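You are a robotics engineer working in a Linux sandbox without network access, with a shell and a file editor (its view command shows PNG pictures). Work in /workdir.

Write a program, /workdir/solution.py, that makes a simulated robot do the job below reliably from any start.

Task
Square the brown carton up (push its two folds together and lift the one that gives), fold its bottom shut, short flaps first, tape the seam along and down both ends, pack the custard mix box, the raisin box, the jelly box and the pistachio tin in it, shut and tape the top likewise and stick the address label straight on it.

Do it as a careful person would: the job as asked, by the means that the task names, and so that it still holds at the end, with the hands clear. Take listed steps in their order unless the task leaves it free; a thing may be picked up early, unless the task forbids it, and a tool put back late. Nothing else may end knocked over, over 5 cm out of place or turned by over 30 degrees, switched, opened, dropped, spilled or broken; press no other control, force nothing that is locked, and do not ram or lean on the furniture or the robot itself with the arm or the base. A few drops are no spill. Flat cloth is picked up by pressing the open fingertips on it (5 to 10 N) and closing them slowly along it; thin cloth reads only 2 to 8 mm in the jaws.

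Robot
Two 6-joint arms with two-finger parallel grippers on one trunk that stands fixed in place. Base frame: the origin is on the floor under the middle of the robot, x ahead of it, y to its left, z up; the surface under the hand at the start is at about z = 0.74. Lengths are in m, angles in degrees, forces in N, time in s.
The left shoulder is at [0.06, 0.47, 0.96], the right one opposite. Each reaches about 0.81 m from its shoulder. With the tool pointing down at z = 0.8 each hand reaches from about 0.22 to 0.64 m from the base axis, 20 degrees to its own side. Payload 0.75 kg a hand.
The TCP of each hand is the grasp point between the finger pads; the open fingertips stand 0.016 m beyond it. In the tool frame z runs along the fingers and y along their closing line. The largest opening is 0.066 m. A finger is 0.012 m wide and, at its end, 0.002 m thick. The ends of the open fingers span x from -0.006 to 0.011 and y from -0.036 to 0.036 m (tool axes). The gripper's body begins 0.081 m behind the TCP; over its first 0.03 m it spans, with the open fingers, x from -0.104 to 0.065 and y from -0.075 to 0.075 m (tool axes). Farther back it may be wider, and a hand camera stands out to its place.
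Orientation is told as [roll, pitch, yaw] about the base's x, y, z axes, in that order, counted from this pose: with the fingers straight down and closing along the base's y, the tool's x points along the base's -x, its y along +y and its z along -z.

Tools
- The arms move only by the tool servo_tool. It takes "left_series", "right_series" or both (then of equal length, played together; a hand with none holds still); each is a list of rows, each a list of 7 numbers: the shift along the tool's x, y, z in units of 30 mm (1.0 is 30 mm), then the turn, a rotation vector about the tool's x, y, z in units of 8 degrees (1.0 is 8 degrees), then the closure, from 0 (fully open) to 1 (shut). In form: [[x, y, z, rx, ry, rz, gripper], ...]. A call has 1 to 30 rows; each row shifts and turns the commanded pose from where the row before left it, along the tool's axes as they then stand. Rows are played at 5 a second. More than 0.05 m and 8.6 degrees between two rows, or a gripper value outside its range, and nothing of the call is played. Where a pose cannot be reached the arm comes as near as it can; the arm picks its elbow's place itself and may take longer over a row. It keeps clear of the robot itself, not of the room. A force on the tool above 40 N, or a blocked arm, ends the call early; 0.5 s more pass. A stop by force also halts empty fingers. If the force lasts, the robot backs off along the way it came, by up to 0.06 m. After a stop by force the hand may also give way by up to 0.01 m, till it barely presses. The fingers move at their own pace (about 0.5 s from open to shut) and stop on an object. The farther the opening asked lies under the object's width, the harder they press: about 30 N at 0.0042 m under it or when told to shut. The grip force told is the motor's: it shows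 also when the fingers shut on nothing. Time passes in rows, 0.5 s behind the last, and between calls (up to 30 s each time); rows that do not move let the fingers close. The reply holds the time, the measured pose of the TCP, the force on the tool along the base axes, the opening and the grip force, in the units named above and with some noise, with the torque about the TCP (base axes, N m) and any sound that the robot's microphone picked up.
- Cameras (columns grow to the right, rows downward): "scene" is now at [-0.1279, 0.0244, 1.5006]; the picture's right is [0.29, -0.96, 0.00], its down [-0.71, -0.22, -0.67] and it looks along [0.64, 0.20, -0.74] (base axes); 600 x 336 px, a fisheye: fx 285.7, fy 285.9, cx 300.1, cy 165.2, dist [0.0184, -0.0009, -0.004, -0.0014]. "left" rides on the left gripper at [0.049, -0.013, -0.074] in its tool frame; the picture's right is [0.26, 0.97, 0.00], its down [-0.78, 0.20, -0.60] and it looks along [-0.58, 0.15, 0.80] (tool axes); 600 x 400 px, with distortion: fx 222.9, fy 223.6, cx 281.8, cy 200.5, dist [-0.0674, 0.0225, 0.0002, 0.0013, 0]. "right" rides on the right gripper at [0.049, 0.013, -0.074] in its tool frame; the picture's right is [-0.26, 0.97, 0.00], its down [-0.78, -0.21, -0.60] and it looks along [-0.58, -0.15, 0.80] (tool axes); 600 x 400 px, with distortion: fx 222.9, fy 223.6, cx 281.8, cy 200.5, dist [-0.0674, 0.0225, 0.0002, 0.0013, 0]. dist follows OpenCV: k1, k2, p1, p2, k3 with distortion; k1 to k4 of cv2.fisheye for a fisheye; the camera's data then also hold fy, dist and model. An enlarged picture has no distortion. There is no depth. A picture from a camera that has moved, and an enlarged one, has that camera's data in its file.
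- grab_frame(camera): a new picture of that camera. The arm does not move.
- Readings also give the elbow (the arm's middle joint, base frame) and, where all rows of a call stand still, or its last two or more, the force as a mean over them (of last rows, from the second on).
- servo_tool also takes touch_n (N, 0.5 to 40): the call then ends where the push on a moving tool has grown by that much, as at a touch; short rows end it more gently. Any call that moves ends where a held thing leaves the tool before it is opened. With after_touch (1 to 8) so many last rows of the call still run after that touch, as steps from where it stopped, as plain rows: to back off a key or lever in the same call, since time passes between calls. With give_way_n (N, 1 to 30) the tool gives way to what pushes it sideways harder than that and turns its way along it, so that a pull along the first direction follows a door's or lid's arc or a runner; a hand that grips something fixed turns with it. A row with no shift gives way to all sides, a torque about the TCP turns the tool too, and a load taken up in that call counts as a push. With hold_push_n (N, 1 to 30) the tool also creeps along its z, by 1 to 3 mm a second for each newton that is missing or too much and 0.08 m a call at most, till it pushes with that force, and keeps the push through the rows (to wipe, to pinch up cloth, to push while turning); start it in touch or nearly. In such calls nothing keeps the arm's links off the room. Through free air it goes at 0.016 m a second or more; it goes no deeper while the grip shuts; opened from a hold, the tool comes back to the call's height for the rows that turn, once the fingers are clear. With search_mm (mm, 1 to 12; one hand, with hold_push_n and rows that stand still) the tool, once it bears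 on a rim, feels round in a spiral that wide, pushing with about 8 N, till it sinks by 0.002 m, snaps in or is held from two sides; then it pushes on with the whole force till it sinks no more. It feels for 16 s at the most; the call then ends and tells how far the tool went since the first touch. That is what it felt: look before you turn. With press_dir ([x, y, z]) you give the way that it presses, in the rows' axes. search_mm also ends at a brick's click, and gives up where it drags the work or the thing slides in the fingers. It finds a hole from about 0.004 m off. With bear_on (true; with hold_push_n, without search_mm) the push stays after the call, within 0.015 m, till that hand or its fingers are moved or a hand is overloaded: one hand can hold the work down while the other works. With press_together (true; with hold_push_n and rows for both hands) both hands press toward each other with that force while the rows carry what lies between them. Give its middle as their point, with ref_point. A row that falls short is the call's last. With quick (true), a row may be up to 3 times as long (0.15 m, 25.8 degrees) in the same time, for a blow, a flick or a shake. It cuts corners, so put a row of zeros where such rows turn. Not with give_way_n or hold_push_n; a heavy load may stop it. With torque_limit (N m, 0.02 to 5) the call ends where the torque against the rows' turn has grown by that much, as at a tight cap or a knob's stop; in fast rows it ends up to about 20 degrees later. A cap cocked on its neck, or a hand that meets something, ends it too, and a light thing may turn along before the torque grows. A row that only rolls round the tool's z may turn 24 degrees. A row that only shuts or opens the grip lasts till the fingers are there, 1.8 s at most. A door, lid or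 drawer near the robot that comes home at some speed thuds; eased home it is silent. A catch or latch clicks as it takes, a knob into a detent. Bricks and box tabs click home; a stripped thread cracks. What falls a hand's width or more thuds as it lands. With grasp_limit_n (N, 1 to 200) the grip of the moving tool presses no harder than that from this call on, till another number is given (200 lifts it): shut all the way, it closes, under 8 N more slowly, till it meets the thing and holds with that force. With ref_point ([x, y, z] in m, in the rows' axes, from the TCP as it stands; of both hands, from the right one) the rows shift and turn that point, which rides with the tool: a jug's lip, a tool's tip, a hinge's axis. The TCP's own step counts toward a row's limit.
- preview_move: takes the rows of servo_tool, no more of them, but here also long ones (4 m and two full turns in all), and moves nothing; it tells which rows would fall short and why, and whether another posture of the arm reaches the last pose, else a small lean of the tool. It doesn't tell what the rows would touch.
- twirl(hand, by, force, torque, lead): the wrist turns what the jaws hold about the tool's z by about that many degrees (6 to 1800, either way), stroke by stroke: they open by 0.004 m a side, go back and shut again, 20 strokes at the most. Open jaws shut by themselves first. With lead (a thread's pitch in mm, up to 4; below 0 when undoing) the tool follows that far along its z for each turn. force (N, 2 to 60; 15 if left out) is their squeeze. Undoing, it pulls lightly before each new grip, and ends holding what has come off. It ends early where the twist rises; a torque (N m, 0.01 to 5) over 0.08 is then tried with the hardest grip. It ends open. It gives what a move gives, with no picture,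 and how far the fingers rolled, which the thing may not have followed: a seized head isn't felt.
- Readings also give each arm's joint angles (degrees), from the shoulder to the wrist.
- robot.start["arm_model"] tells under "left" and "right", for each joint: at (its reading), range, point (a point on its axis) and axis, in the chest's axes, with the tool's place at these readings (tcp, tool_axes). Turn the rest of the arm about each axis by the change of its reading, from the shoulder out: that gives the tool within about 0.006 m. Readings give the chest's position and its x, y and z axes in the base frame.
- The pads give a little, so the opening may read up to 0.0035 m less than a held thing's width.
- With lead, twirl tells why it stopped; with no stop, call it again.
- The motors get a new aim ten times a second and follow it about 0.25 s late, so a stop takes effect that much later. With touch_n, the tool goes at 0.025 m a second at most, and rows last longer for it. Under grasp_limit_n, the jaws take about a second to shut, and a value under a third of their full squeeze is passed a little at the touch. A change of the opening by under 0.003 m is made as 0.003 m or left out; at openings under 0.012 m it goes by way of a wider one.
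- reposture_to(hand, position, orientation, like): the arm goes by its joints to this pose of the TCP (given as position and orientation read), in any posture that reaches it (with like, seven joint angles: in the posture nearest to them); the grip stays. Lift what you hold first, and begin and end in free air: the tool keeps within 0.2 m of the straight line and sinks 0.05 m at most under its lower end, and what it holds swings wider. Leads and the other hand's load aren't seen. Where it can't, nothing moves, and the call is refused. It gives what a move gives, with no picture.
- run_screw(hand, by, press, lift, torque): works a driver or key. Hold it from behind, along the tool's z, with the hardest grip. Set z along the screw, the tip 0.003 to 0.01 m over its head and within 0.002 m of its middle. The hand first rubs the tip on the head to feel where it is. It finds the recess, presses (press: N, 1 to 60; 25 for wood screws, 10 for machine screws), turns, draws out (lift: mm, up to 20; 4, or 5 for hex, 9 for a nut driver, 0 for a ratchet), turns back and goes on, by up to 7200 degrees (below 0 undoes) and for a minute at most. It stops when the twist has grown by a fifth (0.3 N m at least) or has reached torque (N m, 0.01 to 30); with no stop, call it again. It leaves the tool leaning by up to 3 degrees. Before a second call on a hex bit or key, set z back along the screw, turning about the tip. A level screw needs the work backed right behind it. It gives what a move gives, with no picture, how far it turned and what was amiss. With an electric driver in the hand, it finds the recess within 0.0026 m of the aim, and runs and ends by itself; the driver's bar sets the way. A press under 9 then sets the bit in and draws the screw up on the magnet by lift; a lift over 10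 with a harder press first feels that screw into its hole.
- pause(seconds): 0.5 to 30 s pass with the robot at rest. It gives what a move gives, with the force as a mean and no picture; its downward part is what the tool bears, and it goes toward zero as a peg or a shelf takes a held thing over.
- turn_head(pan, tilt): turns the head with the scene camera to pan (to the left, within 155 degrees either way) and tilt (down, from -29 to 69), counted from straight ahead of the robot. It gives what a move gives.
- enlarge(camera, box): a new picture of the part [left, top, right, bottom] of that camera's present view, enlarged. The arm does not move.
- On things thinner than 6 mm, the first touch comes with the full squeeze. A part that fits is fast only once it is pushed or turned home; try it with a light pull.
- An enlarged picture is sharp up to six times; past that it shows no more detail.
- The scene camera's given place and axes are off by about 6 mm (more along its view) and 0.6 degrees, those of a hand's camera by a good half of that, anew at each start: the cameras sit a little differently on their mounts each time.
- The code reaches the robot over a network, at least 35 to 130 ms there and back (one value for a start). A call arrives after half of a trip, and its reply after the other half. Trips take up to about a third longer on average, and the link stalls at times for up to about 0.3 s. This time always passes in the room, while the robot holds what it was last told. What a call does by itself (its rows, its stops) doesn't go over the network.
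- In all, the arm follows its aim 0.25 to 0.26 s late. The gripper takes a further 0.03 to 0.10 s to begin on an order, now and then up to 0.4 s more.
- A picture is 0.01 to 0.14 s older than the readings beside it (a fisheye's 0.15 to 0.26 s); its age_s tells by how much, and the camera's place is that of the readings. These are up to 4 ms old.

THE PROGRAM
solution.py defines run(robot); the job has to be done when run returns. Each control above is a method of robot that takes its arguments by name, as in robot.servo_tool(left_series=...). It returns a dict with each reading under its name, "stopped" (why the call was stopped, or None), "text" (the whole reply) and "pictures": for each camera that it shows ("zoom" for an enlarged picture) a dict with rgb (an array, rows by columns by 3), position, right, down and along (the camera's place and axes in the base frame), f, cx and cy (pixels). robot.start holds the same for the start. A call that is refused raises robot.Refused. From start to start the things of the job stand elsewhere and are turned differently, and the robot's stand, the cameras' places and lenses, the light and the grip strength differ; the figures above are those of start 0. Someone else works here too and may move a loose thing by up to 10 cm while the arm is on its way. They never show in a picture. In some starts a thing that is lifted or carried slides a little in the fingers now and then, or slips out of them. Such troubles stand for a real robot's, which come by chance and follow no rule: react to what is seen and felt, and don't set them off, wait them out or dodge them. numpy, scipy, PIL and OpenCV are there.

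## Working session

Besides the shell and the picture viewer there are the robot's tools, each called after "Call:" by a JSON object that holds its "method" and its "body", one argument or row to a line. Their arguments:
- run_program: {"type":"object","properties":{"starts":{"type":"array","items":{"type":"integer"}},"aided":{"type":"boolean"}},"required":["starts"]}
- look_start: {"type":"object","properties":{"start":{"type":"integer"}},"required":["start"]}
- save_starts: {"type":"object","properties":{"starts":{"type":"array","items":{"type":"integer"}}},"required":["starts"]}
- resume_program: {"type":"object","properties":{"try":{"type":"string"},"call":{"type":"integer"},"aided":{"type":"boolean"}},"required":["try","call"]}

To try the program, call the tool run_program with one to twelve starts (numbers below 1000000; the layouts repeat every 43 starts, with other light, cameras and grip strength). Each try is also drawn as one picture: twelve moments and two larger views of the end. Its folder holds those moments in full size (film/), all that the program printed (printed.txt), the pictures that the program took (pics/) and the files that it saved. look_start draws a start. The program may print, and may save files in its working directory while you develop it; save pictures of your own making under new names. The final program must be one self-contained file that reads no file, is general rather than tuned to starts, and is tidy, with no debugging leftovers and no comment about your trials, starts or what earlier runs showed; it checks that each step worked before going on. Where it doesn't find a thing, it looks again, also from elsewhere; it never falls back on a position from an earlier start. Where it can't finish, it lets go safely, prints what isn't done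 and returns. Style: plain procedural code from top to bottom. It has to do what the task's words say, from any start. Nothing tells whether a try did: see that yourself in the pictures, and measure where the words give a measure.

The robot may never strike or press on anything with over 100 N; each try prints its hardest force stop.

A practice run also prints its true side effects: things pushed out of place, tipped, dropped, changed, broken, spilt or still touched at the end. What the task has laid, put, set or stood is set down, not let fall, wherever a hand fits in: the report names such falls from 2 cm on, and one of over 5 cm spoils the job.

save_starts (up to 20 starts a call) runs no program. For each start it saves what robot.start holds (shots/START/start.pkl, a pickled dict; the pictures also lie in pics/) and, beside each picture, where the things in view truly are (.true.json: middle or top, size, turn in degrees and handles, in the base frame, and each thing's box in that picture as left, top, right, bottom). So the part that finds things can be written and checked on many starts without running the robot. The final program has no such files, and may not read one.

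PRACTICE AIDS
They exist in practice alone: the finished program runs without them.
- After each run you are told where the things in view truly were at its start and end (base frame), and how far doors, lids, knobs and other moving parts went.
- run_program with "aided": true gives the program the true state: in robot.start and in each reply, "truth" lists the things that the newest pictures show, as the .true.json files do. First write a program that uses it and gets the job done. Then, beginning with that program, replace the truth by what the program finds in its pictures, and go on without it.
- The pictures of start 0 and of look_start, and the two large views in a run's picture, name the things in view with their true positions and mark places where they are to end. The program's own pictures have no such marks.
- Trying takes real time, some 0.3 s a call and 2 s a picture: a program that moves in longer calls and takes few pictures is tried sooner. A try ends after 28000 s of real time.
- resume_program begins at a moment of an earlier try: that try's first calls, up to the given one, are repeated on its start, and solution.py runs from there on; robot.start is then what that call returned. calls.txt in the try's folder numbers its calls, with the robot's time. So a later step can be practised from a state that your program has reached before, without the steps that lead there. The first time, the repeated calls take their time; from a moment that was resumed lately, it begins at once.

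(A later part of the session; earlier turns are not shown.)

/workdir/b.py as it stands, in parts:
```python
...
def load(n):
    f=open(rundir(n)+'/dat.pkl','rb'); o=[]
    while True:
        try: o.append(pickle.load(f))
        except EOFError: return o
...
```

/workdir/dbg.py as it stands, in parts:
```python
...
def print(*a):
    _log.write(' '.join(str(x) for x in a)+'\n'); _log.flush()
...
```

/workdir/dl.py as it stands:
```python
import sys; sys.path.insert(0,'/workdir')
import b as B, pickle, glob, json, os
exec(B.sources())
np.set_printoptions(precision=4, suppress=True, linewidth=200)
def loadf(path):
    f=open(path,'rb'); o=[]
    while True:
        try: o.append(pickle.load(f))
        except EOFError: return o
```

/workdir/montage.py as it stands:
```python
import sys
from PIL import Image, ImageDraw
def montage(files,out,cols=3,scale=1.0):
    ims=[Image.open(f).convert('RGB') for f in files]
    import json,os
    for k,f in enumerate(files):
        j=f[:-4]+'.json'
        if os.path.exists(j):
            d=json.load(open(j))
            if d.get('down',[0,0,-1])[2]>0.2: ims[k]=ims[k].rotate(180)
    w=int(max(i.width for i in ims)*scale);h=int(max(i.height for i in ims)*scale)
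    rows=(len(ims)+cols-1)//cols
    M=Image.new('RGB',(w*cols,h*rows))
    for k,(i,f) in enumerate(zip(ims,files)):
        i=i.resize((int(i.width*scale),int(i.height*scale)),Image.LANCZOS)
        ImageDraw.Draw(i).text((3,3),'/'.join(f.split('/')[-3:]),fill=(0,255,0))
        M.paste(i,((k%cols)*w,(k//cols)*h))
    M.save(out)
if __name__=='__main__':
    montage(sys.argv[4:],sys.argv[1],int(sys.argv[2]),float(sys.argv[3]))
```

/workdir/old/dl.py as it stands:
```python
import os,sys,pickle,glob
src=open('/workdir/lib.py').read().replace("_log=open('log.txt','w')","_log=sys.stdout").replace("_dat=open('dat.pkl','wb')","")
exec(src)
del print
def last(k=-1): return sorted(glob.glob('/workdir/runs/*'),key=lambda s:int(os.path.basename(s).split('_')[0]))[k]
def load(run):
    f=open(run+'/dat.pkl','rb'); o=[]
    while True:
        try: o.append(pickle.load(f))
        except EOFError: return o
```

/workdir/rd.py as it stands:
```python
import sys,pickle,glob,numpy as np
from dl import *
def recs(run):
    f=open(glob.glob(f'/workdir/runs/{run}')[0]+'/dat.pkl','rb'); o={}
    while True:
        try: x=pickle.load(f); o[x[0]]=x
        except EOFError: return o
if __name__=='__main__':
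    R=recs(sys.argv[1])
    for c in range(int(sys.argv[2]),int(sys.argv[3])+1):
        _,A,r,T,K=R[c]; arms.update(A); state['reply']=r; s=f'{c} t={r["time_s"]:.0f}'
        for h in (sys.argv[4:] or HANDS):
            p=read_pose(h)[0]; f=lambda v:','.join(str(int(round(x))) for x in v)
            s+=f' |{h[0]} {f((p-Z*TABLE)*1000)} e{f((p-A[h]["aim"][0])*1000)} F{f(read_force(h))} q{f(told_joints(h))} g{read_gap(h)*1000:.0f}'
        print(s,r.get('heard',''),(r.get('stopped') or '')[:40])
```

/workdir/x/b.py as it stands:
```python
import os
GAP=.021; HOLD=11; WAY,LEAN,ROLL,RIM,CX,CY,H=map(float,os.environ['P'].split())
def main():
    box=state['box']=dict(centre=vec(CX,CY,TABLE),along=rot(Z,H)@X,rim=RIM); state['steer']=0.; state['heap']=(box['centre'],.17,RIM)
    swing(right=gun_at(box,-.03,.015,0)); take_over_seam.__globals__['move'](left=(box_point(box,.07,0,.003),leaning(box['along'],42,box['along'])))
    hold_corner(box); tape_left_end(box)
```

```bash
cd /workdir && cat s/20_vision.py; cat b.py; cat dbg.py; cat tail.py; cat x/k.py x/a.py x/q.py
```

```text
# ---------------------------------------------------------------- seeing
# A shape is a list of (colour, corners) pairs, each a convex solid.

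HUES = {'brown': (67, 13, 0.24), 'yellow': (82, 9, 0.6), 'red': (36, 12, 0.45), 'orange': (67, 12, 0.62),
        'green': (150, 32, 0.16), 'purple': (-31, 35, 0.14)}
TURNS = np.arange(-42, 43, 6)


def in_view(picture, points):
    height, width = picture['rgb'].shape[:2]
    pixels = project(picture, points)
    offset = points - picture['position']
    ahead = offset @ picture['along'] > 0.25 * np.linalg.norm(offset, axis=-1)
    return pixels, ahead & (pixels > 0).all(-1) & (pixels < (width - 1, height - 1)).all(-1)


def sample(image, pixels):
    flat = pixels.reshape(-1, 2)
    return ndimage.map_coordinates(image, [flat[:, 1], flat[:, 0]], order=1, cval=np.nan).reshape(pixels.shape[:-1])


def table_colour(picture):
    grid = np.stack(np.meshgrid(np.arange(0.22, 0.62, 0.01), np.arange(-0.55, 0.45, 0.01), [TABLE]), -1).reshape(-1, 3)
    pixels, seen = in_view(picture, grid)
    if seen.sum() < 40:
        return vec(215, 182, 146)
    colours = picture['rgb'][pixels[seen, 1].astype(int), pixels[seen, 0].astype(int)].astype(float)
    return np.median(colours[colours.min(1) >= 0.8 * np.percentile(colours.min(1), 95)], 0)


def develop(picture, white=None):
    """Adds hue, saturation and brightness, all counted from the colour of the table."""
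    picture = dict(picture, white=table_colour(picture) if white is None else white)
    light = cv2.GaussianBlur(picture['rgb'].astype(np.float32), (0, 0), 0.7) / picture['white'].astype(np.float32)
    red, green, blue = np.moveaxis(np.log(light + 0.04), -1, 0)
    a, b = (red - green) / 2 ** 0.5, (red + green - 2 * blue) / 6 ** 0.5
    picture.update(hue=np.degrees(np.arctan2(b, a)), saturation=np.hypot(a, b), value=light.max(-1), pale=light.min(-1))
    return picture


def likeness(picture, colour):
    """How much each pixel looks like that colour, 0 to 1."""
    if colour == 'white':
        return np.clip(picture['pale'] / 0.3 - 1, 0, 1) * np.clip(2 - picture['saturation'] / 0.11, 0, 1)
    if colour not in picture:
        hue, spread, strength = HUES[colour]
        picture[colour] = (np.clip(2 - np.abs(wrap(picture['hue'] - hue)) / spread * 1.2, 0, 1)
                           * np.clip(picture['saturation'] / strength * 1.3 - 0.55, 0, 1)
                           * np.clip(picture['value'] / 0.06 - 1, 0, 1))
        if colour == 'brown':
            picture[colour] *= np.clip((0.75 - picture['saturation']) / 0.1, 0, 1)
    return picture[colour]


def block(middle, along, size):
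    """Corners of an upright block with its top's middle at that point."""
    return np.array([middle + along * size[0] * a + np.cross(along, Z) * size[1] * b - Z * size[2] * c
                     for a in (-0.5, 0.5) for b in (-0.5, 0.5) for c in (0, 1)])


def drum(middle, axis, radius, length):
    """Corners of a cylinder that reaches from that point against its axis."""
    spoke = unit(np.cross(axis, vec(0.6, 0.7, 0.4))) * radius
    ring = np.array([middle + spoke * cos(a) + np.cross(axis, spoke) * sin(a) for a in range(0, 360, 15)])
    return np.vstack([ring, ring - axis * length])


def contour(picture, shape, spacing):
    """Points along the shape's outline, as (solid, corner, next corner, share), with their outward normals."""
    hulls, found, normals = [], [], []
    for _, corners in shape:
        offset = corners - picture['position']
        flat = np.stack([offset @ picture['right'], offset @ picture['down']], -1)
        flat = (flat / np.maximum(offset @ picture['along'], 0.01)[:, None] * picture['f']).astype(np.float32)
        hulls.append((flat, cv2.convexHull(flat, returnPoints=False)[:, 0]))
    for number, (flat, order) in enumerate(hulls):
        corners = shape[number][1]
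        for i, j in zip(order, np.roll(order, -1)):
            count = min(40, max(1, int(np.linalg.norm(flat[j] - flat[i]) / spacing)))
            shares = (np.arange(count) + 0.5) / count
            points = corners[i] + shares[:, None] * (corners[j] - corners[i])
            pixels, seen = in_view(picture, points)
            way = project(picture, points + (corners[j] - corners[i]) * 0.01) - pixels
            normal = way[:, ::-1] * (1, -1) / (np.linalg.norm(way, axis=1, keepdims=True) + 1e-9)
            depths = (corners[[i, j]] - picture['position']) @ picture['along']
            for share, out, inside in zip(shares, normal, seen):
                k = share * depths[1] / (depths[0] + share * (depths[1] - depths[0]))
                spot = tuple(map(float, flat[i] + k * (flat[j] - flat[i]) + out * 2))
                if inside and not any(cv2.pointPolygonTest(other[hull], spot, False) > 0
                                      for n, (other, hull) in enumerate(hulls) if n != number):
                    found.append((number, i, j, share))
                    normals.append(out)
    return found, np.array(normals).reshape(-1, 2)


def contour_points(shape, found):
    first = np.cumsum([0] + [len(corners) for _, corners in shape])
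    corners = np.vstack([corners for _, corners in shape])
    number, i, j = np.array(found)[:, :3].astype(int).T
    share = np.array(found)[:, 3:]
    return corners[first[number] + i] * (1 - share) + corners[first[number] + j] * share


def match_edges(picture, shape, reach):
    """For each point of the outline, the nearby pixel where the shape's colour ends."""
    depth = np.linalg.norm(shape[0][1].mean(0) - picture['position'])
    found, normals = contour(picture, shape, max(2.5, 0.004 * picture['f'] / depth))
    if not found:
        return [], normals, normals, 0
    points = contour_points(shape, found)
    pixels = project(picture, points)
    scale = picture['f'] / np.linalg.norm(points - picture['position'], axis=1)
    reach = np.maximum(2.0, reach * scale)
    steps = np.arange(-np.ceil(reach.max()) - 4, np.ceil(reach.max()) + 4.1, 0.5)
    lines = pixels[:, None] + normals[:, None] * steps[:, None]
    profiles = np.zeros(lines.shape[:2])
    for number, (colour, _) in enumerate(shape):
        mine = np.array([entry[0] == number for entry in found])
        profiles[mine] = sample(likeness(picture, colour), lines[mine])
    fall = -ndimage.gaussian_filter1d(profiles, 2.4, order=1, mode='nearest') * 6
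    score = np.nan_to_num(fall) * (np.abs(steps) <= reach[:, None]) * (1 - 0.3 * np.abs(steps) / reach[:, None])
    best = np.clip(score.argmax(1), 1, len(steps) - 8)
    rows = np.arange(len(found))
    before, peak, after = (np.nan_to_num(fall[rows, best + k]) for k in (-1, 0, 1))
    offset = steps[best] + 0.25 * np.clip((after - before) / np.maximum(2 * peak - before - after, 1e-6), -1, 1)
    lit = sample(picture['value'], lines[rows, best + 7]) > 0.3
    hidden = ~(sample(picture['value'], pixels + normals * 3) > 0.3)
    if shape[0][0] == 'white':
        lit, hidden = True, ~(sample(picture['value'], pixels - normals * 3) > 0.3)
    good = (peak > 0.35) & lit
    return ([entry for entry, keep in zip(found, good) if keep], (normals / np.hypot(0.8, 0.0011 * scale)[:, None])[good],
            (pixels + normals * offset[:, None])[good], int((good | ~hidden).sum()))


def fit(scene, guess, spread, reaches=(0.02, 0.012, 0.006, 0.004)):
    """Moves the numbers of a scene, a function that gives (picture, shape) pairs, till the outlines fit.

    Gives the numbers, and the share and the count of the outline's visible points that lie on an edge.
    """
    guess, spread = np.array(guess, float), np.array(spread, float)
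    numbers, close, visible = guess, 0, 1
    for reach in reaches:
        matches = [match_edges(picture, shape, reach) for picture, shape in scene(numbers)]

        def misses(values):
            return np.concatenate([np.zeros(0)] + [
                ((project(picture, contour_points(shape, found)) - targets) * normals).sum(1)
                for (picture, shape), (found, normals, targets, _) in zip(scene(values), matches) if found])

        now = misses(numbers)
        slopes = np.column_stack([(misses(numbers + step * 0.01) - now) / 0.01 for step in np.diag(spread)])
        for _ in range(5):
            weights = 0.3 / (1 + (now / (reach * 200)) ** 2)
            step = np.linalg.solve(slopes.T @ (slopes * weights[:, None]) + np.eye(len(guess)),
                                   slopes.T @ (now * weights) + (numbers - guess) / spread)
            numbers = numbers - step * spread
            now = misses(numbers)
        close, visible = int((np.abs(now) < 1.5).sum()), max(1, sum(match[3] for match in matches))
    return numbers, close / visible, close


def search(picture, shape_at, middle, reach, headings):
    """The places within reach where the shape's colours fill its outline best, one for each heading, best first."""
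    eye, found = picture['position'], []
    corners = np.vstack([corners for _, corners in shape_at(vec(*middle[:2], headings[0]))])
    level, size = corners[:, 2].mean(), np.linalg.norm(corners[:, :2] - middle[:2], axis=1).max() * 1.7
    cell = max(size / 45, reach / 120)
    half, span = int(size / cell), int(reach / cell)
    marks = np.arange(-half - span, half + span + 1) * cell
    grid = np.stack(np.meshgrid(middle[0] + marks, middle[1] + marks, [level], indexing='ij'), -1)[:, :, 0]
    pixels, seen = in_view(picture, grid)
    within = (np.linalg.norm(grid[..., :2] - middle[:2], axis=-1) < reach) & (np.abs(grid[..., 0] - 0.42) < 0.23)
    plans = {}
    for angle in headings:
        masks, scores = {}, 0
        for colour, corners in shape_at(vec(*middle[:2], angle)):
            cast = eye[:2] + (corners - eye)[:, :2] * (level - eye[2]) / (corners[:, 2:] - eye[2])
            cells = np.round((cast - middle[:2])[:, ::-1] / cell + half).astype(np.int32)
            cv2.fillConvexPoly(masks.setdefault(colour, np.zeros((2 * half + 1,) * 2, np.float32)), cv2.convexHull(cells), 1)
        for colour, mask in masks.items():
            if colour not in plans:
                plans[colour] = (np.nan_to_num(sample(likeness(picture, colour), pixels)) * seen).astype(np.float32)
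            ring = cv2.dilate(mask, np.ones((9, 9))) - np.max(list(masks.values()), 0)
            ring = np.maximum(ring, 0)
            scores = scores + cv2.filter2D(plans[colour], -1, mask / mask.sum() - 0.7 * ring / ring.sum()) / len(masks)
        best = np.unravel_index(np.where(within, scores, -1).argmax(), scores.shape)
        found.append((scores[best], vec(*grid[best][:2], angle)))
    return sorted(found, key=lambda entry: -entry[0])


def spot(picture, shape_at, middle, reach, headings):
    """Where the shape roughly is in this picture, or None."""
    for _ in range(2):
        score, middle = search(picture, shape_at, middle, reach, headings)[0]
        reach = min(reach, 0.05)
    return middle if score > 0.15 else None


def close_up(picture, shape):
    corners = np.vstack([corners for _, corners in shape])
    middle = (corners.min(0) + corners.max(0)) / 2
    return enlarge(picture, middle, np.linalg.norm(corners - middle, axis=1).max() + 0.03)


def measure(pictures, shape_at, guess, spread, reaches=(0.014, 0.008, 0.005, 0.003)):
    return fit(lambda numbers: [(picture, shape_at(numbers)) for picture in pictures], guess, spread, reaches)


def match(camera, shape_at, guess, spread, reach, headings):
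    """The numbers of a shape, which begin with its place, from one new picture, and how well they fit."""
    picture = grab(camera)
    place = spot(picture, lambda place: shape_at(np.append(place, guess[3:])), guess, reach, headings)
    if place is None:
        return guess, 0
    guess = np.append(place, guess[3:])
    if camera == 'scene':
        picture = close_up(picture, shape_at(guess))
    numbers, share, count = measure([picture], shape_at, guess, spread)
    seen(picture, shape_at, numbers, share, count)
    return numbers, share * (count > 10)


def sight(camera, shape_at, guess, spread, reach, headings, least=0.4):
    """As `match`, but only the numbers, and None if the shape isn't seen well."""
    numbers, share = match(camera, shape_at, guess, spread, reach, headings)
    return numbers if share > least else None


def find(what, shape_at, guess, spread=(0.01, 0.01, 5), reach=0.13, headings=None, least=0.4):
    """Looks with the head; if that fails, again with the arms aside, and then with a hand's camera."""
    headings = guess[2] + TURNS if headings is None else headings
    numbers = sight('scene', shape_at, guess, spread, reach, headings, least)
    if numbers is None:
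        park(*[hand for hand in HANDS if not arms[hand]['holds']])
        numbers = sight('scene', shape_at, guess, spread, reach + 0.08, headings, least)
    for hand in HANDS[::1 if guess[1] > 0 else -1]:
        if numbers is None and not arms[hand]['holds']:
            point = vec(guess[0], guess[1], TABLE + 0.05)
            view = looking_at(hand, point, unit(shoulder(hand) - point + Z * 0.9), 0.4, point - shoulder(hand))
            if allowed(solve(hand, view)):
                swing(**{hand: view}, wait=3)
                numbers = sight(hand, shape_at, guess, spread, reach, headings, least + 0.2)
                park(hand)
    if numbers is None:
        raise RuntimeError(f'the {what} is not to be seen')
    return numbers


def looking_at(hand, point, back, distance, side):
    """The pose whose camera looks at a point from the direction `back`, with the camera's side towards `side`."""
    camera, view = vec(0.049, -0.013 * SIDE[hand], -0.074 - TIP), vec(-0.58, 0.15 * SIDE[hand], 0.8)
    axes = tool_axes(-back, side) @ tool_axes(view, X).T
    return point + unit(back) * distance - axes @ camera, axes
#!/usr/bin/env python3
"""b.py EXPERIMENT [RUN CALL]: build solution.py; CALL counts as in the log of that run; prints the resume arguments"""
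import sys,glob,pickle,os,re
def rundir(n): return glob.glob(f"/workdir/runs/{n}" if "_" in n else f"/workdir/runs/{int(n):03d}_*")[0]
def load(n):
    f=open(rundir(n)+'/dat.pkl','rb'); o=[]
    while True:
        try: o.append(pickle.load(f))
        except EOFError: return o
def offset(n):
    m=re.search(r'^BASE=(\d+)',open(rundir(n)+'/solution.py').read(),re.M); return int(m.group(1)) if m else 0
def sources(): return ''.join(open(f).read()+'\n\n' for f in sorted(glob.glob('/workdir/s/*.py')))
if __name__=='__main__':
    src=sources()+open('dbg.py').read()
    for f in sys.argv[1].split(','): src+=open('x/'+f+'.py').read()
    if len(sys.argv)>2:
        assert int(sys.argv[3])<=load(sys.argv[2])[-1][0], 'beyond the end'
        d=[x for x in load(sys.argv[2]) if x[0]<=int(sys.argv[3])][-1]; base=offset(sys.argv[2])+int(sys.argv[3])
        src+=f"\nBASE={base}\nSAVED='{pickle.dumps((d[1],d[4],d[3])).hex()}'\n"; pickle.dump(d,open('/tmp/from.pkl','wb'))
        print('resume',os.path.basename(rundir(sys.argv[2])),base)
    elif os.path.exists('/tmp/from.pkl'): os.remove('/tmp/from.pkl')
    src+=open('tail.py').read(); compile(src,'s','exec'); open('solution.py','w').write(src)

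# ======== debugging layer
import pickle, traceback, copy
np.set_printoptions(precision=4, suppress=True, linewidth=220)
_log=open('log.txt','w'); _dat=open('dat.pkl','wb'); TR={}; CALL=[0]
def print(*a):
    _log.write(' '.join(str(x) for x in a)+'\n'); _log.flush()
class Spy:
    def __init__(s,r): s.r=r; s.start=r.start; s.Refused=r.Refused; s.take(r.start)
    def take(s,r):
        if 'truth' in r: TR.update({t['name']:t for t in r['truth']})
    def __getattr__(s,n):
        def f(**k):
            dump()
            r=getattr(s.r,n)(**k); CALL[0]+=1; s.take(r)
            short=[(a,b) for a,b in r.items() if 'out of reach' in a]
            if short: print('SHORT',CALL[0],short)
            if r.get('stopped'): print('STOP',CALL[0],r['stopped'][:110])
            std=('heard','right joints','left joints','time_s','left_','right_','chest','head','pictures','text','truth','stopped','taken')
            o={a:b for a,b in r.items() if not a.startswith(std+('stops so far',))}
            if o and n!='enlarge': print('   R',CALL[0],str(o)[:200])
            return r
        return f
def dump():
    if 'reply' in state:
        keep={k:v for k,v in state.items() if k not in('robot','reply') and not k.startswith('pic')}
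        pickle.dump((CALL[0],copy.deepcopy(arms),{k:v for k,v in state['reply'].items() if k not in('pictures','text','arm_model')},dict(TR),keep),_dat); _dat.flush()
LAST={}
def ints(v): return ','.join(str(int(round(x))) for x in v)
def brief(tag=''):
    s=f'[{CALL[0]}] {tag}'
    for h in HANDS:
        p,R=read_pose(h); c=arms[h]['aim']
        if np.linalg.norm(LAST.get(h,0)-c[0])>1e-4: s+=f' |{h[0]} '+ints((p-Z*TABLE)*1000)+' e'+ints((p-c[0])*1000)+' F'+ints(read_force(h))
        LAST[h]=c[0]
    print(s)
def T(n=''): return TR['brown carton'+(' '+n if n else '')]
def has(n): return 'brown carton '+n in TR
def wall():
    for n,t in TR.items():
        if 'wall' in n: return t['now'] if 'back' not in n else round(180-t['now'],1)
def fl(w='bottom'):
    if isinstance(w,dict): w='top' if w['rim']<.15 else 'bottom'
    if not has('inside'): return ''
    return ' '.join(f"{n[0]}={T(n+f' {w} flap')['now']:.0f}" for n in('left','right','front','back') if has(n+f' {w} flap'))+f" w={wall()} c={ints(vec(*T('inside')['top'])*1000)} {T('inside')['yaw']:.0f}"
def truebox():
    t=T('inside'); u=vec(-cos(t['yaw']),-sin(t['yaw']),0); u*=np.sign(u[1]); c=vec(*t['top']); c[2]=TABLE
    return c+u*(-.075*cos(wall())),u,np.cross(u,Z)
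def tr(*names):
    for n,t in TR.items():
        if not names or any(x in n for x in names): print('   T',{k:v for k,v in t.items() if k not in('box','shut_open','moves')})
def shot(point,half=70,cam='scene'):
    p=grab(cam); return enlarge(p,point,half/p['f']*np.linalg.norm(point-p['position']))
def restore():
    if 'SAVED' in globals():
        a,k,t=pickle.loads(bytes.fromhex(SAVED)); [arms[h].update(a[h]) for h in a]; state.update(k)
        for n,v in t.items(): TR.setdefault(n,v)
def tbox(rim):
    c,u,_=truebox(); return dict(centre=c,along=u,rim=rim)

NSEEN=[0]
def seen(p,shape_at,numbers,share,count):
    shape=shape_at(numbers); im=p['rgb'].copy(); f,n=contour(p,shape,4)
    if f:
        for u,v in project(p,contour_points(shape,f)): cv2.circle(im,(int(round(u)),int(round(v))),1,(0,255,255),-1)
    NSEEN[0]+=1; cv2.imwrite(f'seen_{NSEEN[0]:02}.jpg',im[...,::-1]); numbers=np.array(numbers)
    print(f'[{CALL[0]}] seen {NSEEN[0]} {p["camera"]}',ints(numbers[:2]*1000),np.round(numbers[2:],1),f'{share:.2f}',count)

def gun_note(tag):
    if 'red tape gun' not in TR or 'box' not in state: return brief(tag)
    t=TR['red tape gun']; c=vec(*t['centre']); d=unit(c-vec(*t['handles'][0])); P,R=read_pose('right'); hint=R@held_gun(state['gun'])[1][:,2]; best=None
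    for a in np.arange(0,360,.5):
        n=rot(d,a)@unit(np.cross(d,X+Y*.1)); gx=rot(n,-10.3)@d
        e=abs(np.degrees(np.arccos(np.clip(n[2],-1,1)))-t['tilt'])+2*(1-n@hint)+abs(wrap(heading(gx)-t['yaw'],180))*.02
        if best is None or e<best[0]: best=(e,np.column_stack([gx,np.cross(n,gx),n]))
    M=best[1]; b,u,a=truebox(); o=c+M@ROLLER-b-Z*state['box']['rim']; e=P-arms['right']['aim'][0]; E=np.array([u,a,Z])
    print(f"[{CALL[0]}] {tag} true={ints(E@o*1000)} dR={ints(rotvec((R@held_gun(state['gun'])[1]).T@M))} c={ints(b[:2]*1000)}")

def run(robot):
    robot=Spy(robot)
    try:
        wake_up(robot); restore(); main()
    except Exception: print(traceback.format_exc()[-800:])
    dump()
    if not state.get('keep'): robot.r.turn_head(pan=150,tilt=-20)
def where(): return '<'.join(f'{f.name}:{f.lineno}' for f in traceback.extract_tb(__import__('sys').exc_info()[2])[::-1][:5])
def inbox(n):
    t=TR[n]; c,u,a=truebox(); o=vec(*t['centre'])-c; return f"IN {n[:4]} uvz={ints(vec(o@u,o@a,o[2])*1000)} yaw={wrap(t['yaw']-heading(u),180):.0f} tilt={t.get('tilt')}"
def lab():
    t=TR['address label']; c,u,a=truebox(); o=vec(*t['centre'])-c
    return f"LAB uvz={ints(vec(o@u,o@a,o[2])*1000)} yaw={wrap(t['yaw']-heading(u),90):.0f} tilt={t.get('tilt')} z={t['foot_top_z']} c={ints(c[:2]*1000)}"
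def stages(a=0,b=99):
    for i,s in list(enumerate(STEPS))[a:b]:
        print(f'== {i} {s[0]} [{CALL[0]}] t={state["reply"]["time_s"]}')
        if not achieve(*s): print('GAVE UP'); return
    print(f'== END [{CALL[0]}] t={state["reply"]["time_s"]}'); state['keep']=True
def main(): stages()
def main():
    box=state['box']; along=box['along']
    def look(n):
        cv2.imwrite(f'r{n}.jpg',grab('right')['rgb'][...,::-1]); cv2.imwrite(f's{n}.jpg',shot(box_point(box,0,0,0.02),45)['rgb'][...,::-1]); brief(fl(box))
    look(0)
    aim_at_reading('left')
    move(left=[shifted('left', along * 0.01 + Z * 0.03), shifted('left', along * 0.09 + Z * 0.06)], speed=0.015)
    look(1)
    for k in (2,3):
        move(right=shifted('right',-Z*0.008),speed=0.004,free=False,push={'right':-Z*3})
        look(k)
```

```bash
cd /workdir && ls runs | tail -14; tail -40 runs/095_start21/log.txt | cut -c1-220; cat sm.sh; python3 rd.py 095_start21 636 665
```

```text
093_start7
094_start27
095_start10
095_start20
095_start21
095_start23
095_start24
095_start25
095_start27
095_start43
095_start46
095_start51
095_start58
095_start61
[578] 0.122 0  135,3,-8 g21.8 true=139,-4,-11 dR=-1,-1,0 c=377,-215
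[579] 0.126 -0.008  134,4,-11 g21.8 true=137,-3,-12 dR=-2,-1,0 c=377,-215
[580] 0.124 -0.008  131,2,-10 g21.8 true=135,-4,-13 dR=-2,-1,0 c=377,-215
[581] 0.122 -0.008 rip 115,2,-8 g21.9 true=121,-7,-13 dR=-1,-1,-1 c=377,-215
[582] 0.122 -0.025  114,0,-21 g21.9 true=120,-8,-26 dR=-1,-1,-1 c=377,-215
[583] 0.124 -0.025  131,-1,-25 g21.9 true=137,-9,-31 dR=0,-2,-1 c=377,-215
[584] 0.122 -0.025 rip 113,2,-25 g21.9 true=121,-9,-31 dR=-1,-2,-2 c=377,-215
[585] 0.122 -0.042  112,0,-38 g21.9 true=120,-11,-45 dR=-1,-2,-2 c=377,-215
[586] 0.124 -0.042  130,-2,-43 g21.9 true=137,-12,-49 dR=-1,-2,-2 c=377,-215
[587] 0.122 -0.042 rip 111,2,-42 g22.0 true=120,-10,-50 dR=-1,-3,-2 c=377,-215
[588] 0.122 -0.046  110,-1,-42 g22.0 true=119,-13,-49 dR=-1,-3,-2 c=377,-215
[589] 0.122 -0.046  109,-1,-39 g22.0 true=119,-12,-45 dR=0,-3,-2 c=377,-215
[590] 0.122 -0.046 snap 111,-1,-39 g22.0 true=121,-10,-45 dR=-1,-2,-2 c=377,-215
[591] 0.145 -0.042  155,0,-36 g22.0 true=166,-10,-42 dR=-1,-2,-2 c=377,-215
[604] seen 51 scene 376,-217 [124.1  -1.5] 0.80 149
  tape 0.43 [1.2 1.2 1.2 1.1 1.1 1.2 1.2 1.2 1.2 1.2 1.2 1.2 1.2 1.1]
  tape 0.47 [0.7 0.7 0.7 0.7 0.7]
  tape 0.51 [0.9 0.9 0.9 0.9 0.9]
[609] sealed l=90 r=90 f=90 b=90 w=89.5 c=377,-214,748 -56 |l 332,500,259 e2,0,-1 F3,1,0 |r 299,-643,258 e-1,-3,-2 F4,-3,1
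== 10 take the label [609] t=1157.5
[611] seen 52 scene 376,-217 [124.   -1.5] 0.80 149
[611] stands l=90 r=90 f=90 b=90 w=89.5 c=377,-214,748 -56
[613] seen 53 scene 585,35 [17.7] 0.97 71
  lies [1.3 0.6] 1.0 55
  lies [ 0.6 -0.7] 0.2 4
== 11 stick the label on [627] t=1180.2
[629] seen 54 scene 376,-216 [124.5   1.9] 0.77 114
[634] seen 55 scene 372,-266 [127.   24.3  28.6] 0.77 67
slip [-0.0024 -0.0012 -2.4363]
TROUBLE [655] stick the label on: the left hand cannot reach [ 0.371 -0.266  0.863] commands:212<play:225<move:271<stick_label:1790<label_carton:1908
[669] seen 56 scene 349,-151 [105.3  -0.6] 0.76 132
[671] seen 57 scene 320,-186 [-56.3] 0.64 52
TROUBLE [671] stick the label on: the label sits askew check_label:1807<label_carton:1909<attempt:1939
[684] seen 58 scene 349,-151 [105.3  -0.6] 0.76 131
[686] seen 59 scene 320,-186 [-56.3] 0.64 52
TROUBLE [686] stick the label on: the label sits askew check_label:1807<label_carton:1909<attempt:1939
[699] seen 60 scene 349,-151 [105.3  -0.6] 0.76 132
[701] seen 61 scene 320,-186 [-56.3] 0.64 52
TROUBLE [701] stick the label on: the label sits askew check_label:1807<label_carton:1909<attempt:1939
GAVE UP
#!/bin/bash
# sm.sh "1 2 3" cols scale [run]: montage of the program's overlays
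R=${4:-$(ls -d runs/* | sort -V | tail -1)}
rm -f v/m.png
python3 montage.py v/m.png ${2:-3} ${3:-0.7} $(for n in $1; do ls $R/seen_$(printf %02d $n).jpg; done)
636 t=1198 |l 330,500,259 e0,0,-1 F0,0,0 q-8,-16,115,3,81,-10 g66 |r 368,-262,139 e-1,-1,-1 F4,0,-3 q4,38,103,62,95,124 g0  
637 t=1199 |l 330,500,259 e0,0,-1 F1,1,-1 q-8,-16,115,3,81,-10 g66 |r 373,-264,130 e2,0,1 F5,0,-3 q5,33,104,57,86,126 g0  
638 t=1201 |l 330,500,259 e0,0,-1 F1,1,0 q-8,-16,115,3,81,-10 g66 |r 372,-263,124 e0,1,4 F4,1,2 q8,28,107,52,78,130 g0  
639 t=1207 |l 315,-199,172 e-9,-2,2 F-2,8,0 q71,52,44,-14,44,22 g43 |r 371,-263,124 e0,1,4 F4,1,1 q8,27,107,52,78,130 g0  
640 t=1208 |l 327,-196,126 e3,1,2 F1,0,2 q70,56,45,-15,41,23 g43 |r 371,-263,124 e0,1,4 F4,2,1 q8,27,107,52,78,130 g0  
641 t=1210 |l 327,-195,115 e3,2,5 F-3,7,16 q70,56,46,-16,40,25 g43 |r 372,-264,124 e0,1,4 F3,1,0 q8,27,107,52,78,130 g0  
642 t=1211 |l 327,-195,123 e3,2,1 F-1,2,-2 q70,56,44,-15,41,23 g43 |r 371,-263,124 e0,1,4 F2,0,1 q8,27,107,52,78,130 g0  
643 t=1212 |l 338,-214,126 e1,2,2 F-2,1,1 q70,57,45,-16,31,24 g43 |r 371,-264,124 e0,1,4 F3,2,0 q8,27,107,52,78,130 g0  
644 t=1213 |l 340,-215,116 e3,1,6 F-1,4,13 q70,59,44,-17,31,24 g43 |r 371,-264,124 e0,1,4 F3,1,0 q8,27,107,52,78,130 g0  
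645 t=1214 |l 339,-215,117 e2,1,-5 F1,-3,-2 q70,59,44,-17,31,24 g43 |r 371,-263,124 e0,1,4 F2,1,1 q8,27,107,52,78,130 g0  
646 t=1215 |l 349,-232,126 e0,2,2 F-2,6,2 q68,60,45,-20,20,27 g43 |r 371,-263,124 e0,1,4 F2,0,0 q8,27,107,52,78,130 g0  
647 t=1217 |l 350,-234,118 e0,0,8 F-1,2,16 q68,61,45,-20,19,26 g43 |r 371,-264,124 e0,1,4 F2,1,0 q8,27,107,52,78,130 g0  
648 t=1218 |l 350,-234,118 e1,0,8 F-1,2,15 q68,61,45,-20,19,26 g43 |r 371,-264,124 e-1,1,3 F3,0,-1 q8,27,107,51,78,130 g13  
649 t=1220 |l 350,-234,118 e1,0,8 F0,1,16 q68,61,45,-20,19,26 g43 |r 386,-290,130 e-2,-1,-3 F-4,0,1 q4,28,103,48,82,130 g13  
650 t=1222 |l 350,-234,118 e1,0,8 F-1,1,16 q68,61,45,-20,19,26 g43 |r 409,-323,169 e-3,-1,-4 F0,1,-3 q-1,27,96,46,91,134 g13  
651 t=1228 |l 350,-234,118 e1,0,8 F0,1,15 q68,61,45,-20,19,26 g43 |r 299,-642,258 e-1,-2,-2 F4,-2,2 q-37,-11,112,3,78,-36 g13  
652 t=1229 |l 351,-233,121 e1,1,-1 F-1,2,-2 q68,61,44,-19,21,26 g43 |r 299,-642,258 e-1,-2,-2 F4,-2,1 q-37,-11,112,3,78,-36 g13  
653 t=1230 |l 359,-255,134 e-2,-3,10 F0,2,6 q67,64,43,-49,5,56 g43 |r 299,-642,258 e-1,-2,-2 F3,-3,1 q-37,-11,112,3,78,-36 g13  
654 t=1231 |l 361,-257,131 e-1,-4,21 F-5,8,23 q67,65,43,-80,4,89 g43 |r 299,-643,258 e-1,-3,-2 F3,-2,0 q-37,-11,112,3,78,-36 g13  
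655 t=1232 |l 359,-254,134 e-2,-2,12 F0,-3,0 q67,64,44,-62,5,68 g43 |r 298,-643,258 e0,0,0 F3,-2,0 q-37,-11,112,3,78,-36 g13  
656 t=1233 |l 360,-253,134 e-2,-1,12 F0,-2,0 q67,64,44,-58,5,66 g43 |r 298,-643,258 e0,0,0 F3,-1,0 q-37,-11,112,3,78,-36 g23  
657 t=1234 |l 360,-253,134 e-2,-1,12 F0,-2,0 q67,64,44,-56,5,63 g43 |r 299,-643,258 e0,0,0 F2,-1,1 q-37,-11,112,3,78,-36 g23  
658 t=1236 |l 360,-253,134 e-2,-1,12 F-1,-2,-1 q67,64,44,-56,5,63 g43 |r 297,-643,286 e-1,0,-2 F1,0,-3 q-38,-12,107,3,84,-36 g23  
659 t=1237 |l 360,-253,134 e0,0,0 F0,-1,-1 q67,64,44,-56,5,63 g43 |r 296,-643,306 e-2,0,-2 F0,0,-3 q-38,-12,104,3,88,-36 g23  
660 t=1238 |l 360,-253,134 e0,0,0 F0,-2,-1 q67,64,44,-56,5,63 g43 |r 296,-643,307 e-2,0,-1 F1,-1,-2 q-38,-12,104,3,88,-36 g23  
661 t=1239 |l 359,-253,133 e0,0,-1 F0,-5,-2 q67,63,45,-54,4,62 g43 |r 296,-643,307 e-2,0,-1 F0,0,-2 q-38,-12,103,3,88,-36 g23  
662 t=1240 |l 349,-231,144 e-1,2,-10 F3,-4,-5 q67,56,57,-123,4,130 g43 |r 296,-643,307 e-2,0,-1 F1,-1,-2 q-38,-12,103,3,88,-36 g23  
663 t=1241 |l 350,-231,167 e0,2,-7 F1,-2,-5 q67,54,58,-102,4,109 g43 |r 296,-643,308 e-2,0,0 F1,0,-1 q-38,-12,103,3,88,-36 g23  
664 t=1248 |l 435,484,261 e85,717,87 F5,1,0 q4,-5,106,-12,69,8 g43 |r 302,-642,266 e4,1,-42 F0,-1,2 q-36,-11,110,2,80,-35 g23  
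665 t=1250 |l 332,501,261 e2,1,1 F3,0,1 q-8,-16,115,3,81,-9 g43 |r 302,-642,259 e2,-2,-1 F1,-1,2 q-36,-11,111,2,79,-35 g23  
```

```bash
cd /workdir && grep -n "" runs/095_start43/log.txt | tail -50 | cut -c1-220
```

```text
90:  gap 1.5 1.86
91:  gap 1.0 1.77
92:[207] l=96 r=96 f=18 b=-1 w=87.4 c=378,-203,916 -58 |l 271,-94,236 e0,2,3 F1,-6,-2 |r 400,-193,171 e-2,-2,-3 F0,-1,5
93:[213] pinch 0.0024 |l 289,-184,221 e-1,1,-4 F-2,5,3
94:[214] near 36 l=98 r=98 f=34 b=-1 w=87.8 c=379,-203,917 -58 |l 298,-179,217 e-2,0,-1 F0,-1,1
95:[215] near 56 l=98 r=98 f=53 b=-1 w=87.7 c=379,-203,917 -58 |l 307,-173,206 e-2,0,0 F1,-1,3
96:[216] l=89 r=86 f=54 b=-1 w=87.6 c=379,-203,917 -58 |r 437,-174,249 e-2,-1,0 F-7,-4,-2
97:[217] -2.820595836048563 l=89 r=86 f=57 b=-0 w=87.4 c=379,-202,916 -58 |l 309,-171,203 e0,2,-4 F-2,1,8 |r 422,-183,247 e1,1,-3 F8,6,1
98:[218] 6.589702081975719 l=89 r=86 f=58 b=11 w=87.8 c=379,-203,916 -58 |l 310,-170,202 e0,3,-4 F-5,-4,10 |r 412,-189,246 e-1,0,-3 F13,8,2
99:[219] 15 l=89 r=87 f=59 b=18 w=88.1 c=378,-204,916 -59 |l 310,-170,202 e1,3,-5 F-6,-3,8 |r 406,-194,245 e0,0,-5 F11,8,2
100:[220] 30 l=88 r=87 f=59 b=33 w=88.6 c=377,-206,917 -60 |l 309,-171,202 e0,2,-5 F-6,-3,9 |r 392,-202,239 e0,0,-5 F8,6,-1
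101:[221] 42 l=88 r=88 f=59 b=44 w=88.8 c=376,-207,916 -61 |l 309,-171,202 e-1,2,-5 F-4,-4,8 |r 384,-208,233 e1,0,-4 F10,7,3
102:[222] 52 l=88 r=88 f=59 b=54 w=88.9 c=378,-206,916 -61 |l 311,-171,202 e1,2,-5 F-3,1,9 |r 379,-211,221 e-1,-1,-2 F5,4,6
103:[223] l=88 r=88 f=56 b=57 w=88.9 c=378,-206,916 -61 |l 310,-171,203 e1,2,-4 F-3,1,2 |r 377,-212,214 e-1,-1,-1 F4,2,6
104:[225] l=88 r=88 f=53 b=57 w=89.0 c=378,-206,916 -61 |l 276,-81,224 e3,1,-1 F2,-4,-3
105:[226] l=90 r=90 f=90 b=90 w=89.0 c=379,-205,916 -61 |r 380,-209,183 e2,1,0 F3,0,27
106:[234] seen 21 scene 372,-207 [119.1  -3.3] 0.71 122
107:[237] seen 22 right 491,-559 [-2.3] 0.80 100
108:  lies [ 0.2 -0.1] 0.83 100
109:[243] gun 0.0219 13.3 |l 337,-146,186 e-2,1,2 F-1,2,22 |r 449,-575,9 e0,0,-1 F2,0,4
110:[246] gun 0.0219 32.8 |r 446,-576,165 e-4,-1,0 F2,0,-7
111:[251] seen 23 scene 394,49908 [0.2 0.  0.  0. ] 0.76 139
112:[251] seen 24 right 394,49908 [0.2 0.  0.  0. ] 0.76 139
113:[251] hang true=-206,4,27 dR=-2,-1,0 c=379,-207
114:[253] -0.124 -0.044  -126,0,-49 g21.6 true=-121,-6,-48 dR=-1,0,0 c=379,-207
115:[254] -0.122 -0.044 rip -123,0,-45 g21.9 true=-120,-2,-50 dR=1,1,1 c=379,-207
116:[255] -0.122 -0.022 rip -122,-2,-24 g21.9 true=-121,-8,-34 dR=0,0,3 c=378,-207
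117:[256] -0.124 -0.022  -123,0,-24 g21.9 true=-123,-4,-33 dR=0,0,3 c=378,-207
118:[257] -0.122 -0.022  -121,0,-26 g21.9 true=-120,-4,-35 dR=1,0,3 c=378,-208
119:[258] -0.122 0 rip -121,-2,-4 g22.2 true=-121,-5,-15 dR=0,0,4 c=378,-208
120:[259] -0.124 0  -121,0,-1 g22.2 true=-121,-4,-12 dR=0,0,4 c=378,-208
121:[260] -0.122 0  -120,0,-2 g22.2 true=-120,-5,-14 dR=0,0,4 c=378,-208
122:[261] -0.118 0.016 rip -108,2,21 g22.2 true=-112,-5,11 dR=-1,-1,4 c=378,-208
123:[262] -0.1 0.026  -93,1,28 g21.9 true=-95,-2,23 dR=0,0,2 c=378,-208
124:[263] -0.096 0.024  -86,-2,26 g21.6 true=-85,-6,24 dR=1,0,1 c=378,-208
125:[264] -0.096 0.015 rip -85,-4,15 g21.6 true=-82,-15,14 dR=-5,-1,0 c=378,-208
126:[265] -0.062 0.015 rip -56,-5,15 g21.6 true=-52,-12,14 dR=-3,0,0 c=378,-208
127:[266] -0.03 0.015 rip -26,3,15 g21.6 true=-20,1,15 dR=1,0,-1 c=378,-208
128:[271] 0.01 0.015 rip, rip 7,0,16 g21.6 true=13,-6,14 dR=-1,0,-1 c=378,-208
129:[272] 0.045 0.015 rip, rip 41,0,15 g21.6 true=38,-4,15 dR=0,0,2 c=378,-208
130:[273] 0.08 0.015 rip 75,-1,10 g22.5 true=61,-3,14 dR=1,0,6 c=378,-208
131:[274] 0.092 0.015 rip 95,-3,7 g22.5 true=82,-6,15 dR=1,0,6 c=378,-208
132:[275] 0.106 0.012 rip 110,2,3 g22.5 true=99,-1,15 dR=1,0,6 c=378,-208
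133:[276] 0.122 0  131,2,-17 g21.6 true=136,-5,-21 dR=0,-2,-1 c=378,-208
134:TROUBLE [276] shut and tape the bottom: the right hand cannot reach [0.257 0.04  1.022] commands:212<play:225<move:271<roll:1399<tape_left_end:1481
135:TROUBLE [276] draw the right hand back: the right hand cannot reach [0.258 0.034 1.05 ] commands:212<play:225<move:271<let_go:1920<attempt:1939
136:TROUBLE [276] draw the right hand back: the right hand cannot reach [0.258 0.034 1.05 ] commands:212<play:225<move:271<let_go:1920<attempt:1939
137:TROUBLE [276] draw the right hand back: the right hand cannot reach [0.258 0.034 1.05 ] commands:212<play:225<move:271<let_go:1920<attempt:1939
138:TROUBLE [277] empty the right hand: the right hand cannot reach [0.258 0.034 0.802] commands:212<play:225<move:271<approach:278<put_down_here:1949
139:GAVE UP
```

```bash
cd /workdir && ls runs/095_start21 runs/095_start21/film | head -40; ./sm.sh "55 56 57" 3 0.8 runs/095_start21
```

```text
runs/095_start21:
calls.txt
dat.pkl
film
film.png
log.txt
pics
printed.txt
seen_01.jpg
seen_02.jpg
seen_03.jpg
seen_04.jpg
seen_05.jpg
seen_06.jpg
seen_07.jpg
seen_08.jpg
seen_09.jpg
seen_10.jpg
seen_11.jpg
seen_12.jpg
seen_13.jpg
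seen_14.jpg
seen_15.jpg
seen_16.jpg
seen_17.jpg
seen_18.jpg
seen_19.jpg
seen_20.jpg
seen_21.jpg
seen_22.jpg
seen_23.jpg
seen_24.jpg
seen_25.jpg
seen_26.jpg
seen_27.jpg
seen_28.jpg
seen_29.jpg
seen_30.jpg
seen_31.jpg
seen_32.jpg
```

View /workdir/v/m.png

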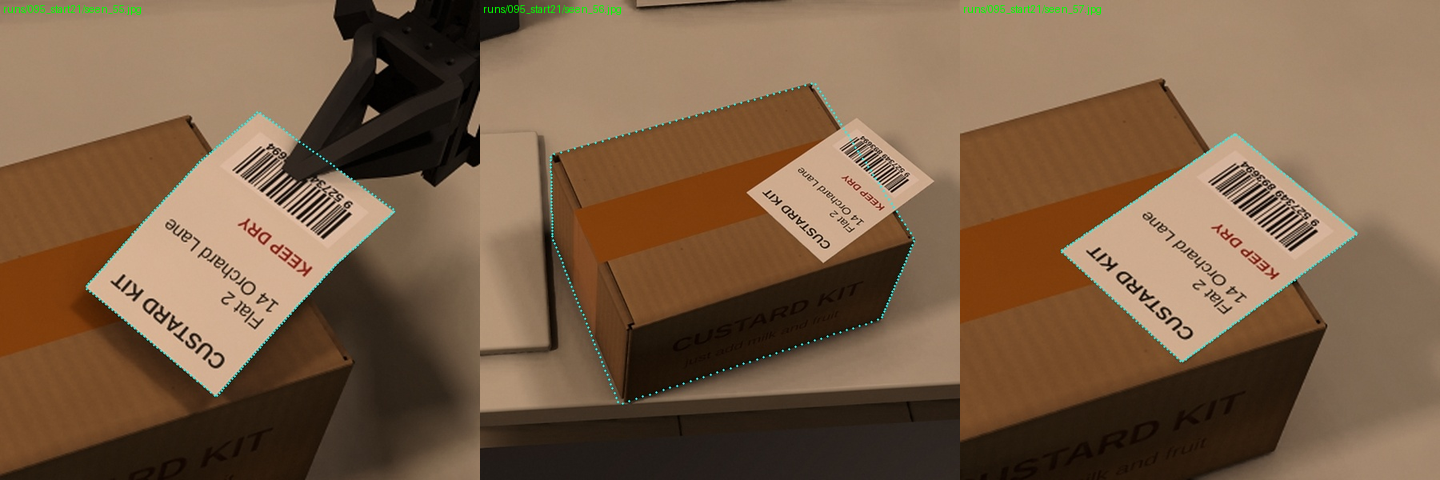

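```bash
cd /workdir && cat rd.py; python3 - <<'E'
import b,numpy as np
D=b.load('095_start21')
for d in D:
    if 608<=d[0]<=640:
        t=d[3].get('brown carton inside')
        print(d[0],d[2]['time_s'],t and (t['top'],t['yaw']))
E
python3 rd.py 095_start21 626 636; sed -n 625,636p runs/095_start21/calls.txt | cut -c1-150; cat runs/095_start21/printed.txt | tail -20 | cut -c1-300
```

```text
import sys,pickle,glob,numpy as np
from dl import *
def recs(run):
    f=open(glob.glob(f'/workdir/runs/{run}')[0]+'/dat.pkl','rb'); o={}
    while True:
        try: x=pickle.load(f); o[x[0]]=x
        except EOFError: return o
if __name__=='__main__':
    R=recs(sys.argv[1])
    for c in range(int(sys.argv[2]),int(sys.argv[3])+1):
        _,A,r,T,K=R[c]; arms.update(A); state['reply']=r; s=f'{c} t={r["time_s"]:.0f}'
        for h in (sys.argv[4:] or HANDS):
            p=read_pose(h)[0]; f=lambda v:','.join(str(int(round(x))) for x in v)
            s+=f' |{h[0]} {f((p-Z*TABLE)*1000)} e{f((p-A[h]["aim"][0])*1000)} F{f(read_force(h))} q{f(told_joints(h))} g{read_gap(h)*1000:.0f}'
        print(s,r.get('heard',''),(r.get('stopped') or '')[:40])
608 1153.7 ([0.377, -0.214, 0.748], -56.0)
609 1157.5 ([0.377, -0.214, 0.748], -56.0)
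610 1157.5 ([0.377, -0.214, 0.748], -56.0)
611 1157.5 ([0.377, -0.214, 0.748], -56.0)
612 1157.5 ([0.377, -0.214, 0.748], -56.0)
613 1157.5 ([0.377, -0.214, 0.748], -56.0)
614 1164.9 ([0.377, -0.214, 0.748], -56.0)
615 1166.5 ([0.377, -0.214, 0.748], -56.0)
616 1168.5 ([0.377, -0.214, 0.748], -56.0)
617 1169.4 ([0.377, -0.214, 0.748], -56.0)
618 1170.4 ([0.377, -0.214, 0.748], -56.0)
619 1170.4 ([0.377, -0.214, 0.748], -56.0)
620 1170.4 ([0.377, -0.214, 0.748], -56.0)
621 1171.6 ([0.377, -0.214, 0.748], -56.0)
622 1173.1 ([0.377, -0.214, 0.748], -56.0)
623 1174.2 ([0.377, -0.214, 0.748], -56.0)
624 1177.0 ([0.377, -0.214, 0.748], -56.0)
625 1180.2 ([0.377, -0.214, 0.748], -56.0)
626 1180.2 ([0.377, -0.214, 0.748], -56.0)
627 1180.2 ([0.377, -0.214, 0.748], -56.0)
628 1180.2 ([0.377, -0.214, 0.748], -56.0)
629 1180.2 ([0.377, -0.214, 0.748], -56.0)
630 1187.4 ([0.377, -0.214, 0.748], -56.0)
631 1193.0 ([0.377, -0.214, 0.748], -56.0)
632 1194.7 ([0.377, -0.214, 0.748], -56.0)
633 1194.7 ([0.377, -0.214, 0.748], -56.0)
634 1194.7 ([0.377, -0.214, 0.748], -56.0)
635 1196.2 ([0.377, -0.214, 0.748], -56.0)
636 1197.8 ([0.377, -0.214, 0.748], -56.0)
637 1199.3 ([0.377, -0.214, 0.748], -56.0)
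638 1200.9 ([0.377, -0.214, 0.748], -56.0)
639 1206.7 ([0.377, -0.214, 0.748], -56.0)
640 1208.2 ([0.377, -0.214, 0.748], -56.0)
626 t=1180 |l 331,500,259 e1,0,-1 F2,0,0 q-8,-16,115,3,81,-10 g66 |r 469,-3,203 e-2,-2,-2 F4,5,-3 q62,36,95,-114,50,47 g0  
627 t=1180 |l 331,500,259 e1,0,-1 F2,0,0 q-8,-16,115,3,81,-10 g66 |r 469,-3,203 e-2,-2,-2 F4,5,-3 q62,36,95,-114,50,47 g0  
628 t=1180 |l 331,500,259 e1,0,-1 F2,0,0 q-8,-16,115,3,81,-10 g66 |r 469,-3,203 e-2,-2,-2 F4,5,-3 q62,36,95,-114,50,47 g0  
629 t=1180 |l 331,500,259 e1,0,-1 F2,0,0 q-8,-16,115,3,81,-10 g66 |r 469,-3,203 e-2,-2,-2 F4,5,-3 q62,36,95,-114,50,47 g0  
630 t=1187 |l 331,500,259 e1,0,-1 F0,0,-1 q-8,-16,115,3,81,-10 g66 |r 396,-336,149 e-75,-334,-56 F5,2,-1 q30,19,98,-13,80,93 g0  
631 t=1193 |l 330,500,259 e0,0,-1 F0,1,-1 q-8,-16,115,3,81,-10 g66 |r 366,-254,219 e3,0,4 F0,0,1 q5,31,101,67,104,130 g0  
632 t=1195 |l 330,500,259 e0,0,-1 F1,0,0 q-8,-16,115,3,81,-10 g66 |r 364,-254,163 e1,1,0 F-4,-1,2 q5,38,102,65,101,125 g0  
633 t=1195 |l 330,500,259 e0,0,-1 F1,0,0 q-8,-16,115,3,81,-10 g66 |r 364,-254,163 e1,1,0 F-4,-1,2 q5,38,102,65,101,125 g0  
634 t=1195 |l 330,500,259 e0,0,-1 F1,0,0 q-8,-16,115,3,81,-10 g66 |r 364,-254,163 e1,1,0 F-4,-1,2 q5,38,102,65,101,125 g0  
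635 t=1196 |l 330,500,259 e0,0,-1 F1,1,0 q-8,-16,115,3,81,-10 g66 |r 366,-254,155 e1,2,-1 F0,0,1 q4,39,103,66,99,124 g0  
636 t=1198 |l 330,500,259 e0,0,-1 F0,0,0 q-8,-16,115,3,81,-10 g66 |r 368,-262,139 e-1,-1,-1 F4,0,-3 q4,38,103,62,95,124 g0  
625 1180.2 s servo_tool
626 1180.2 s grab_frame
627 1180.3 s enlarge
628 1180.5 s grab_frame
629 1180.6 s enlarge
630 1187.4 s servo_tool
631 1193.0 s servo_tool
632 1194.7 s servo_tool
633 1194.8 s grab_frame
634 1194.9 s enlarge
635 1196.2 s servo_tool
636 1197.8 s servo_tool
```

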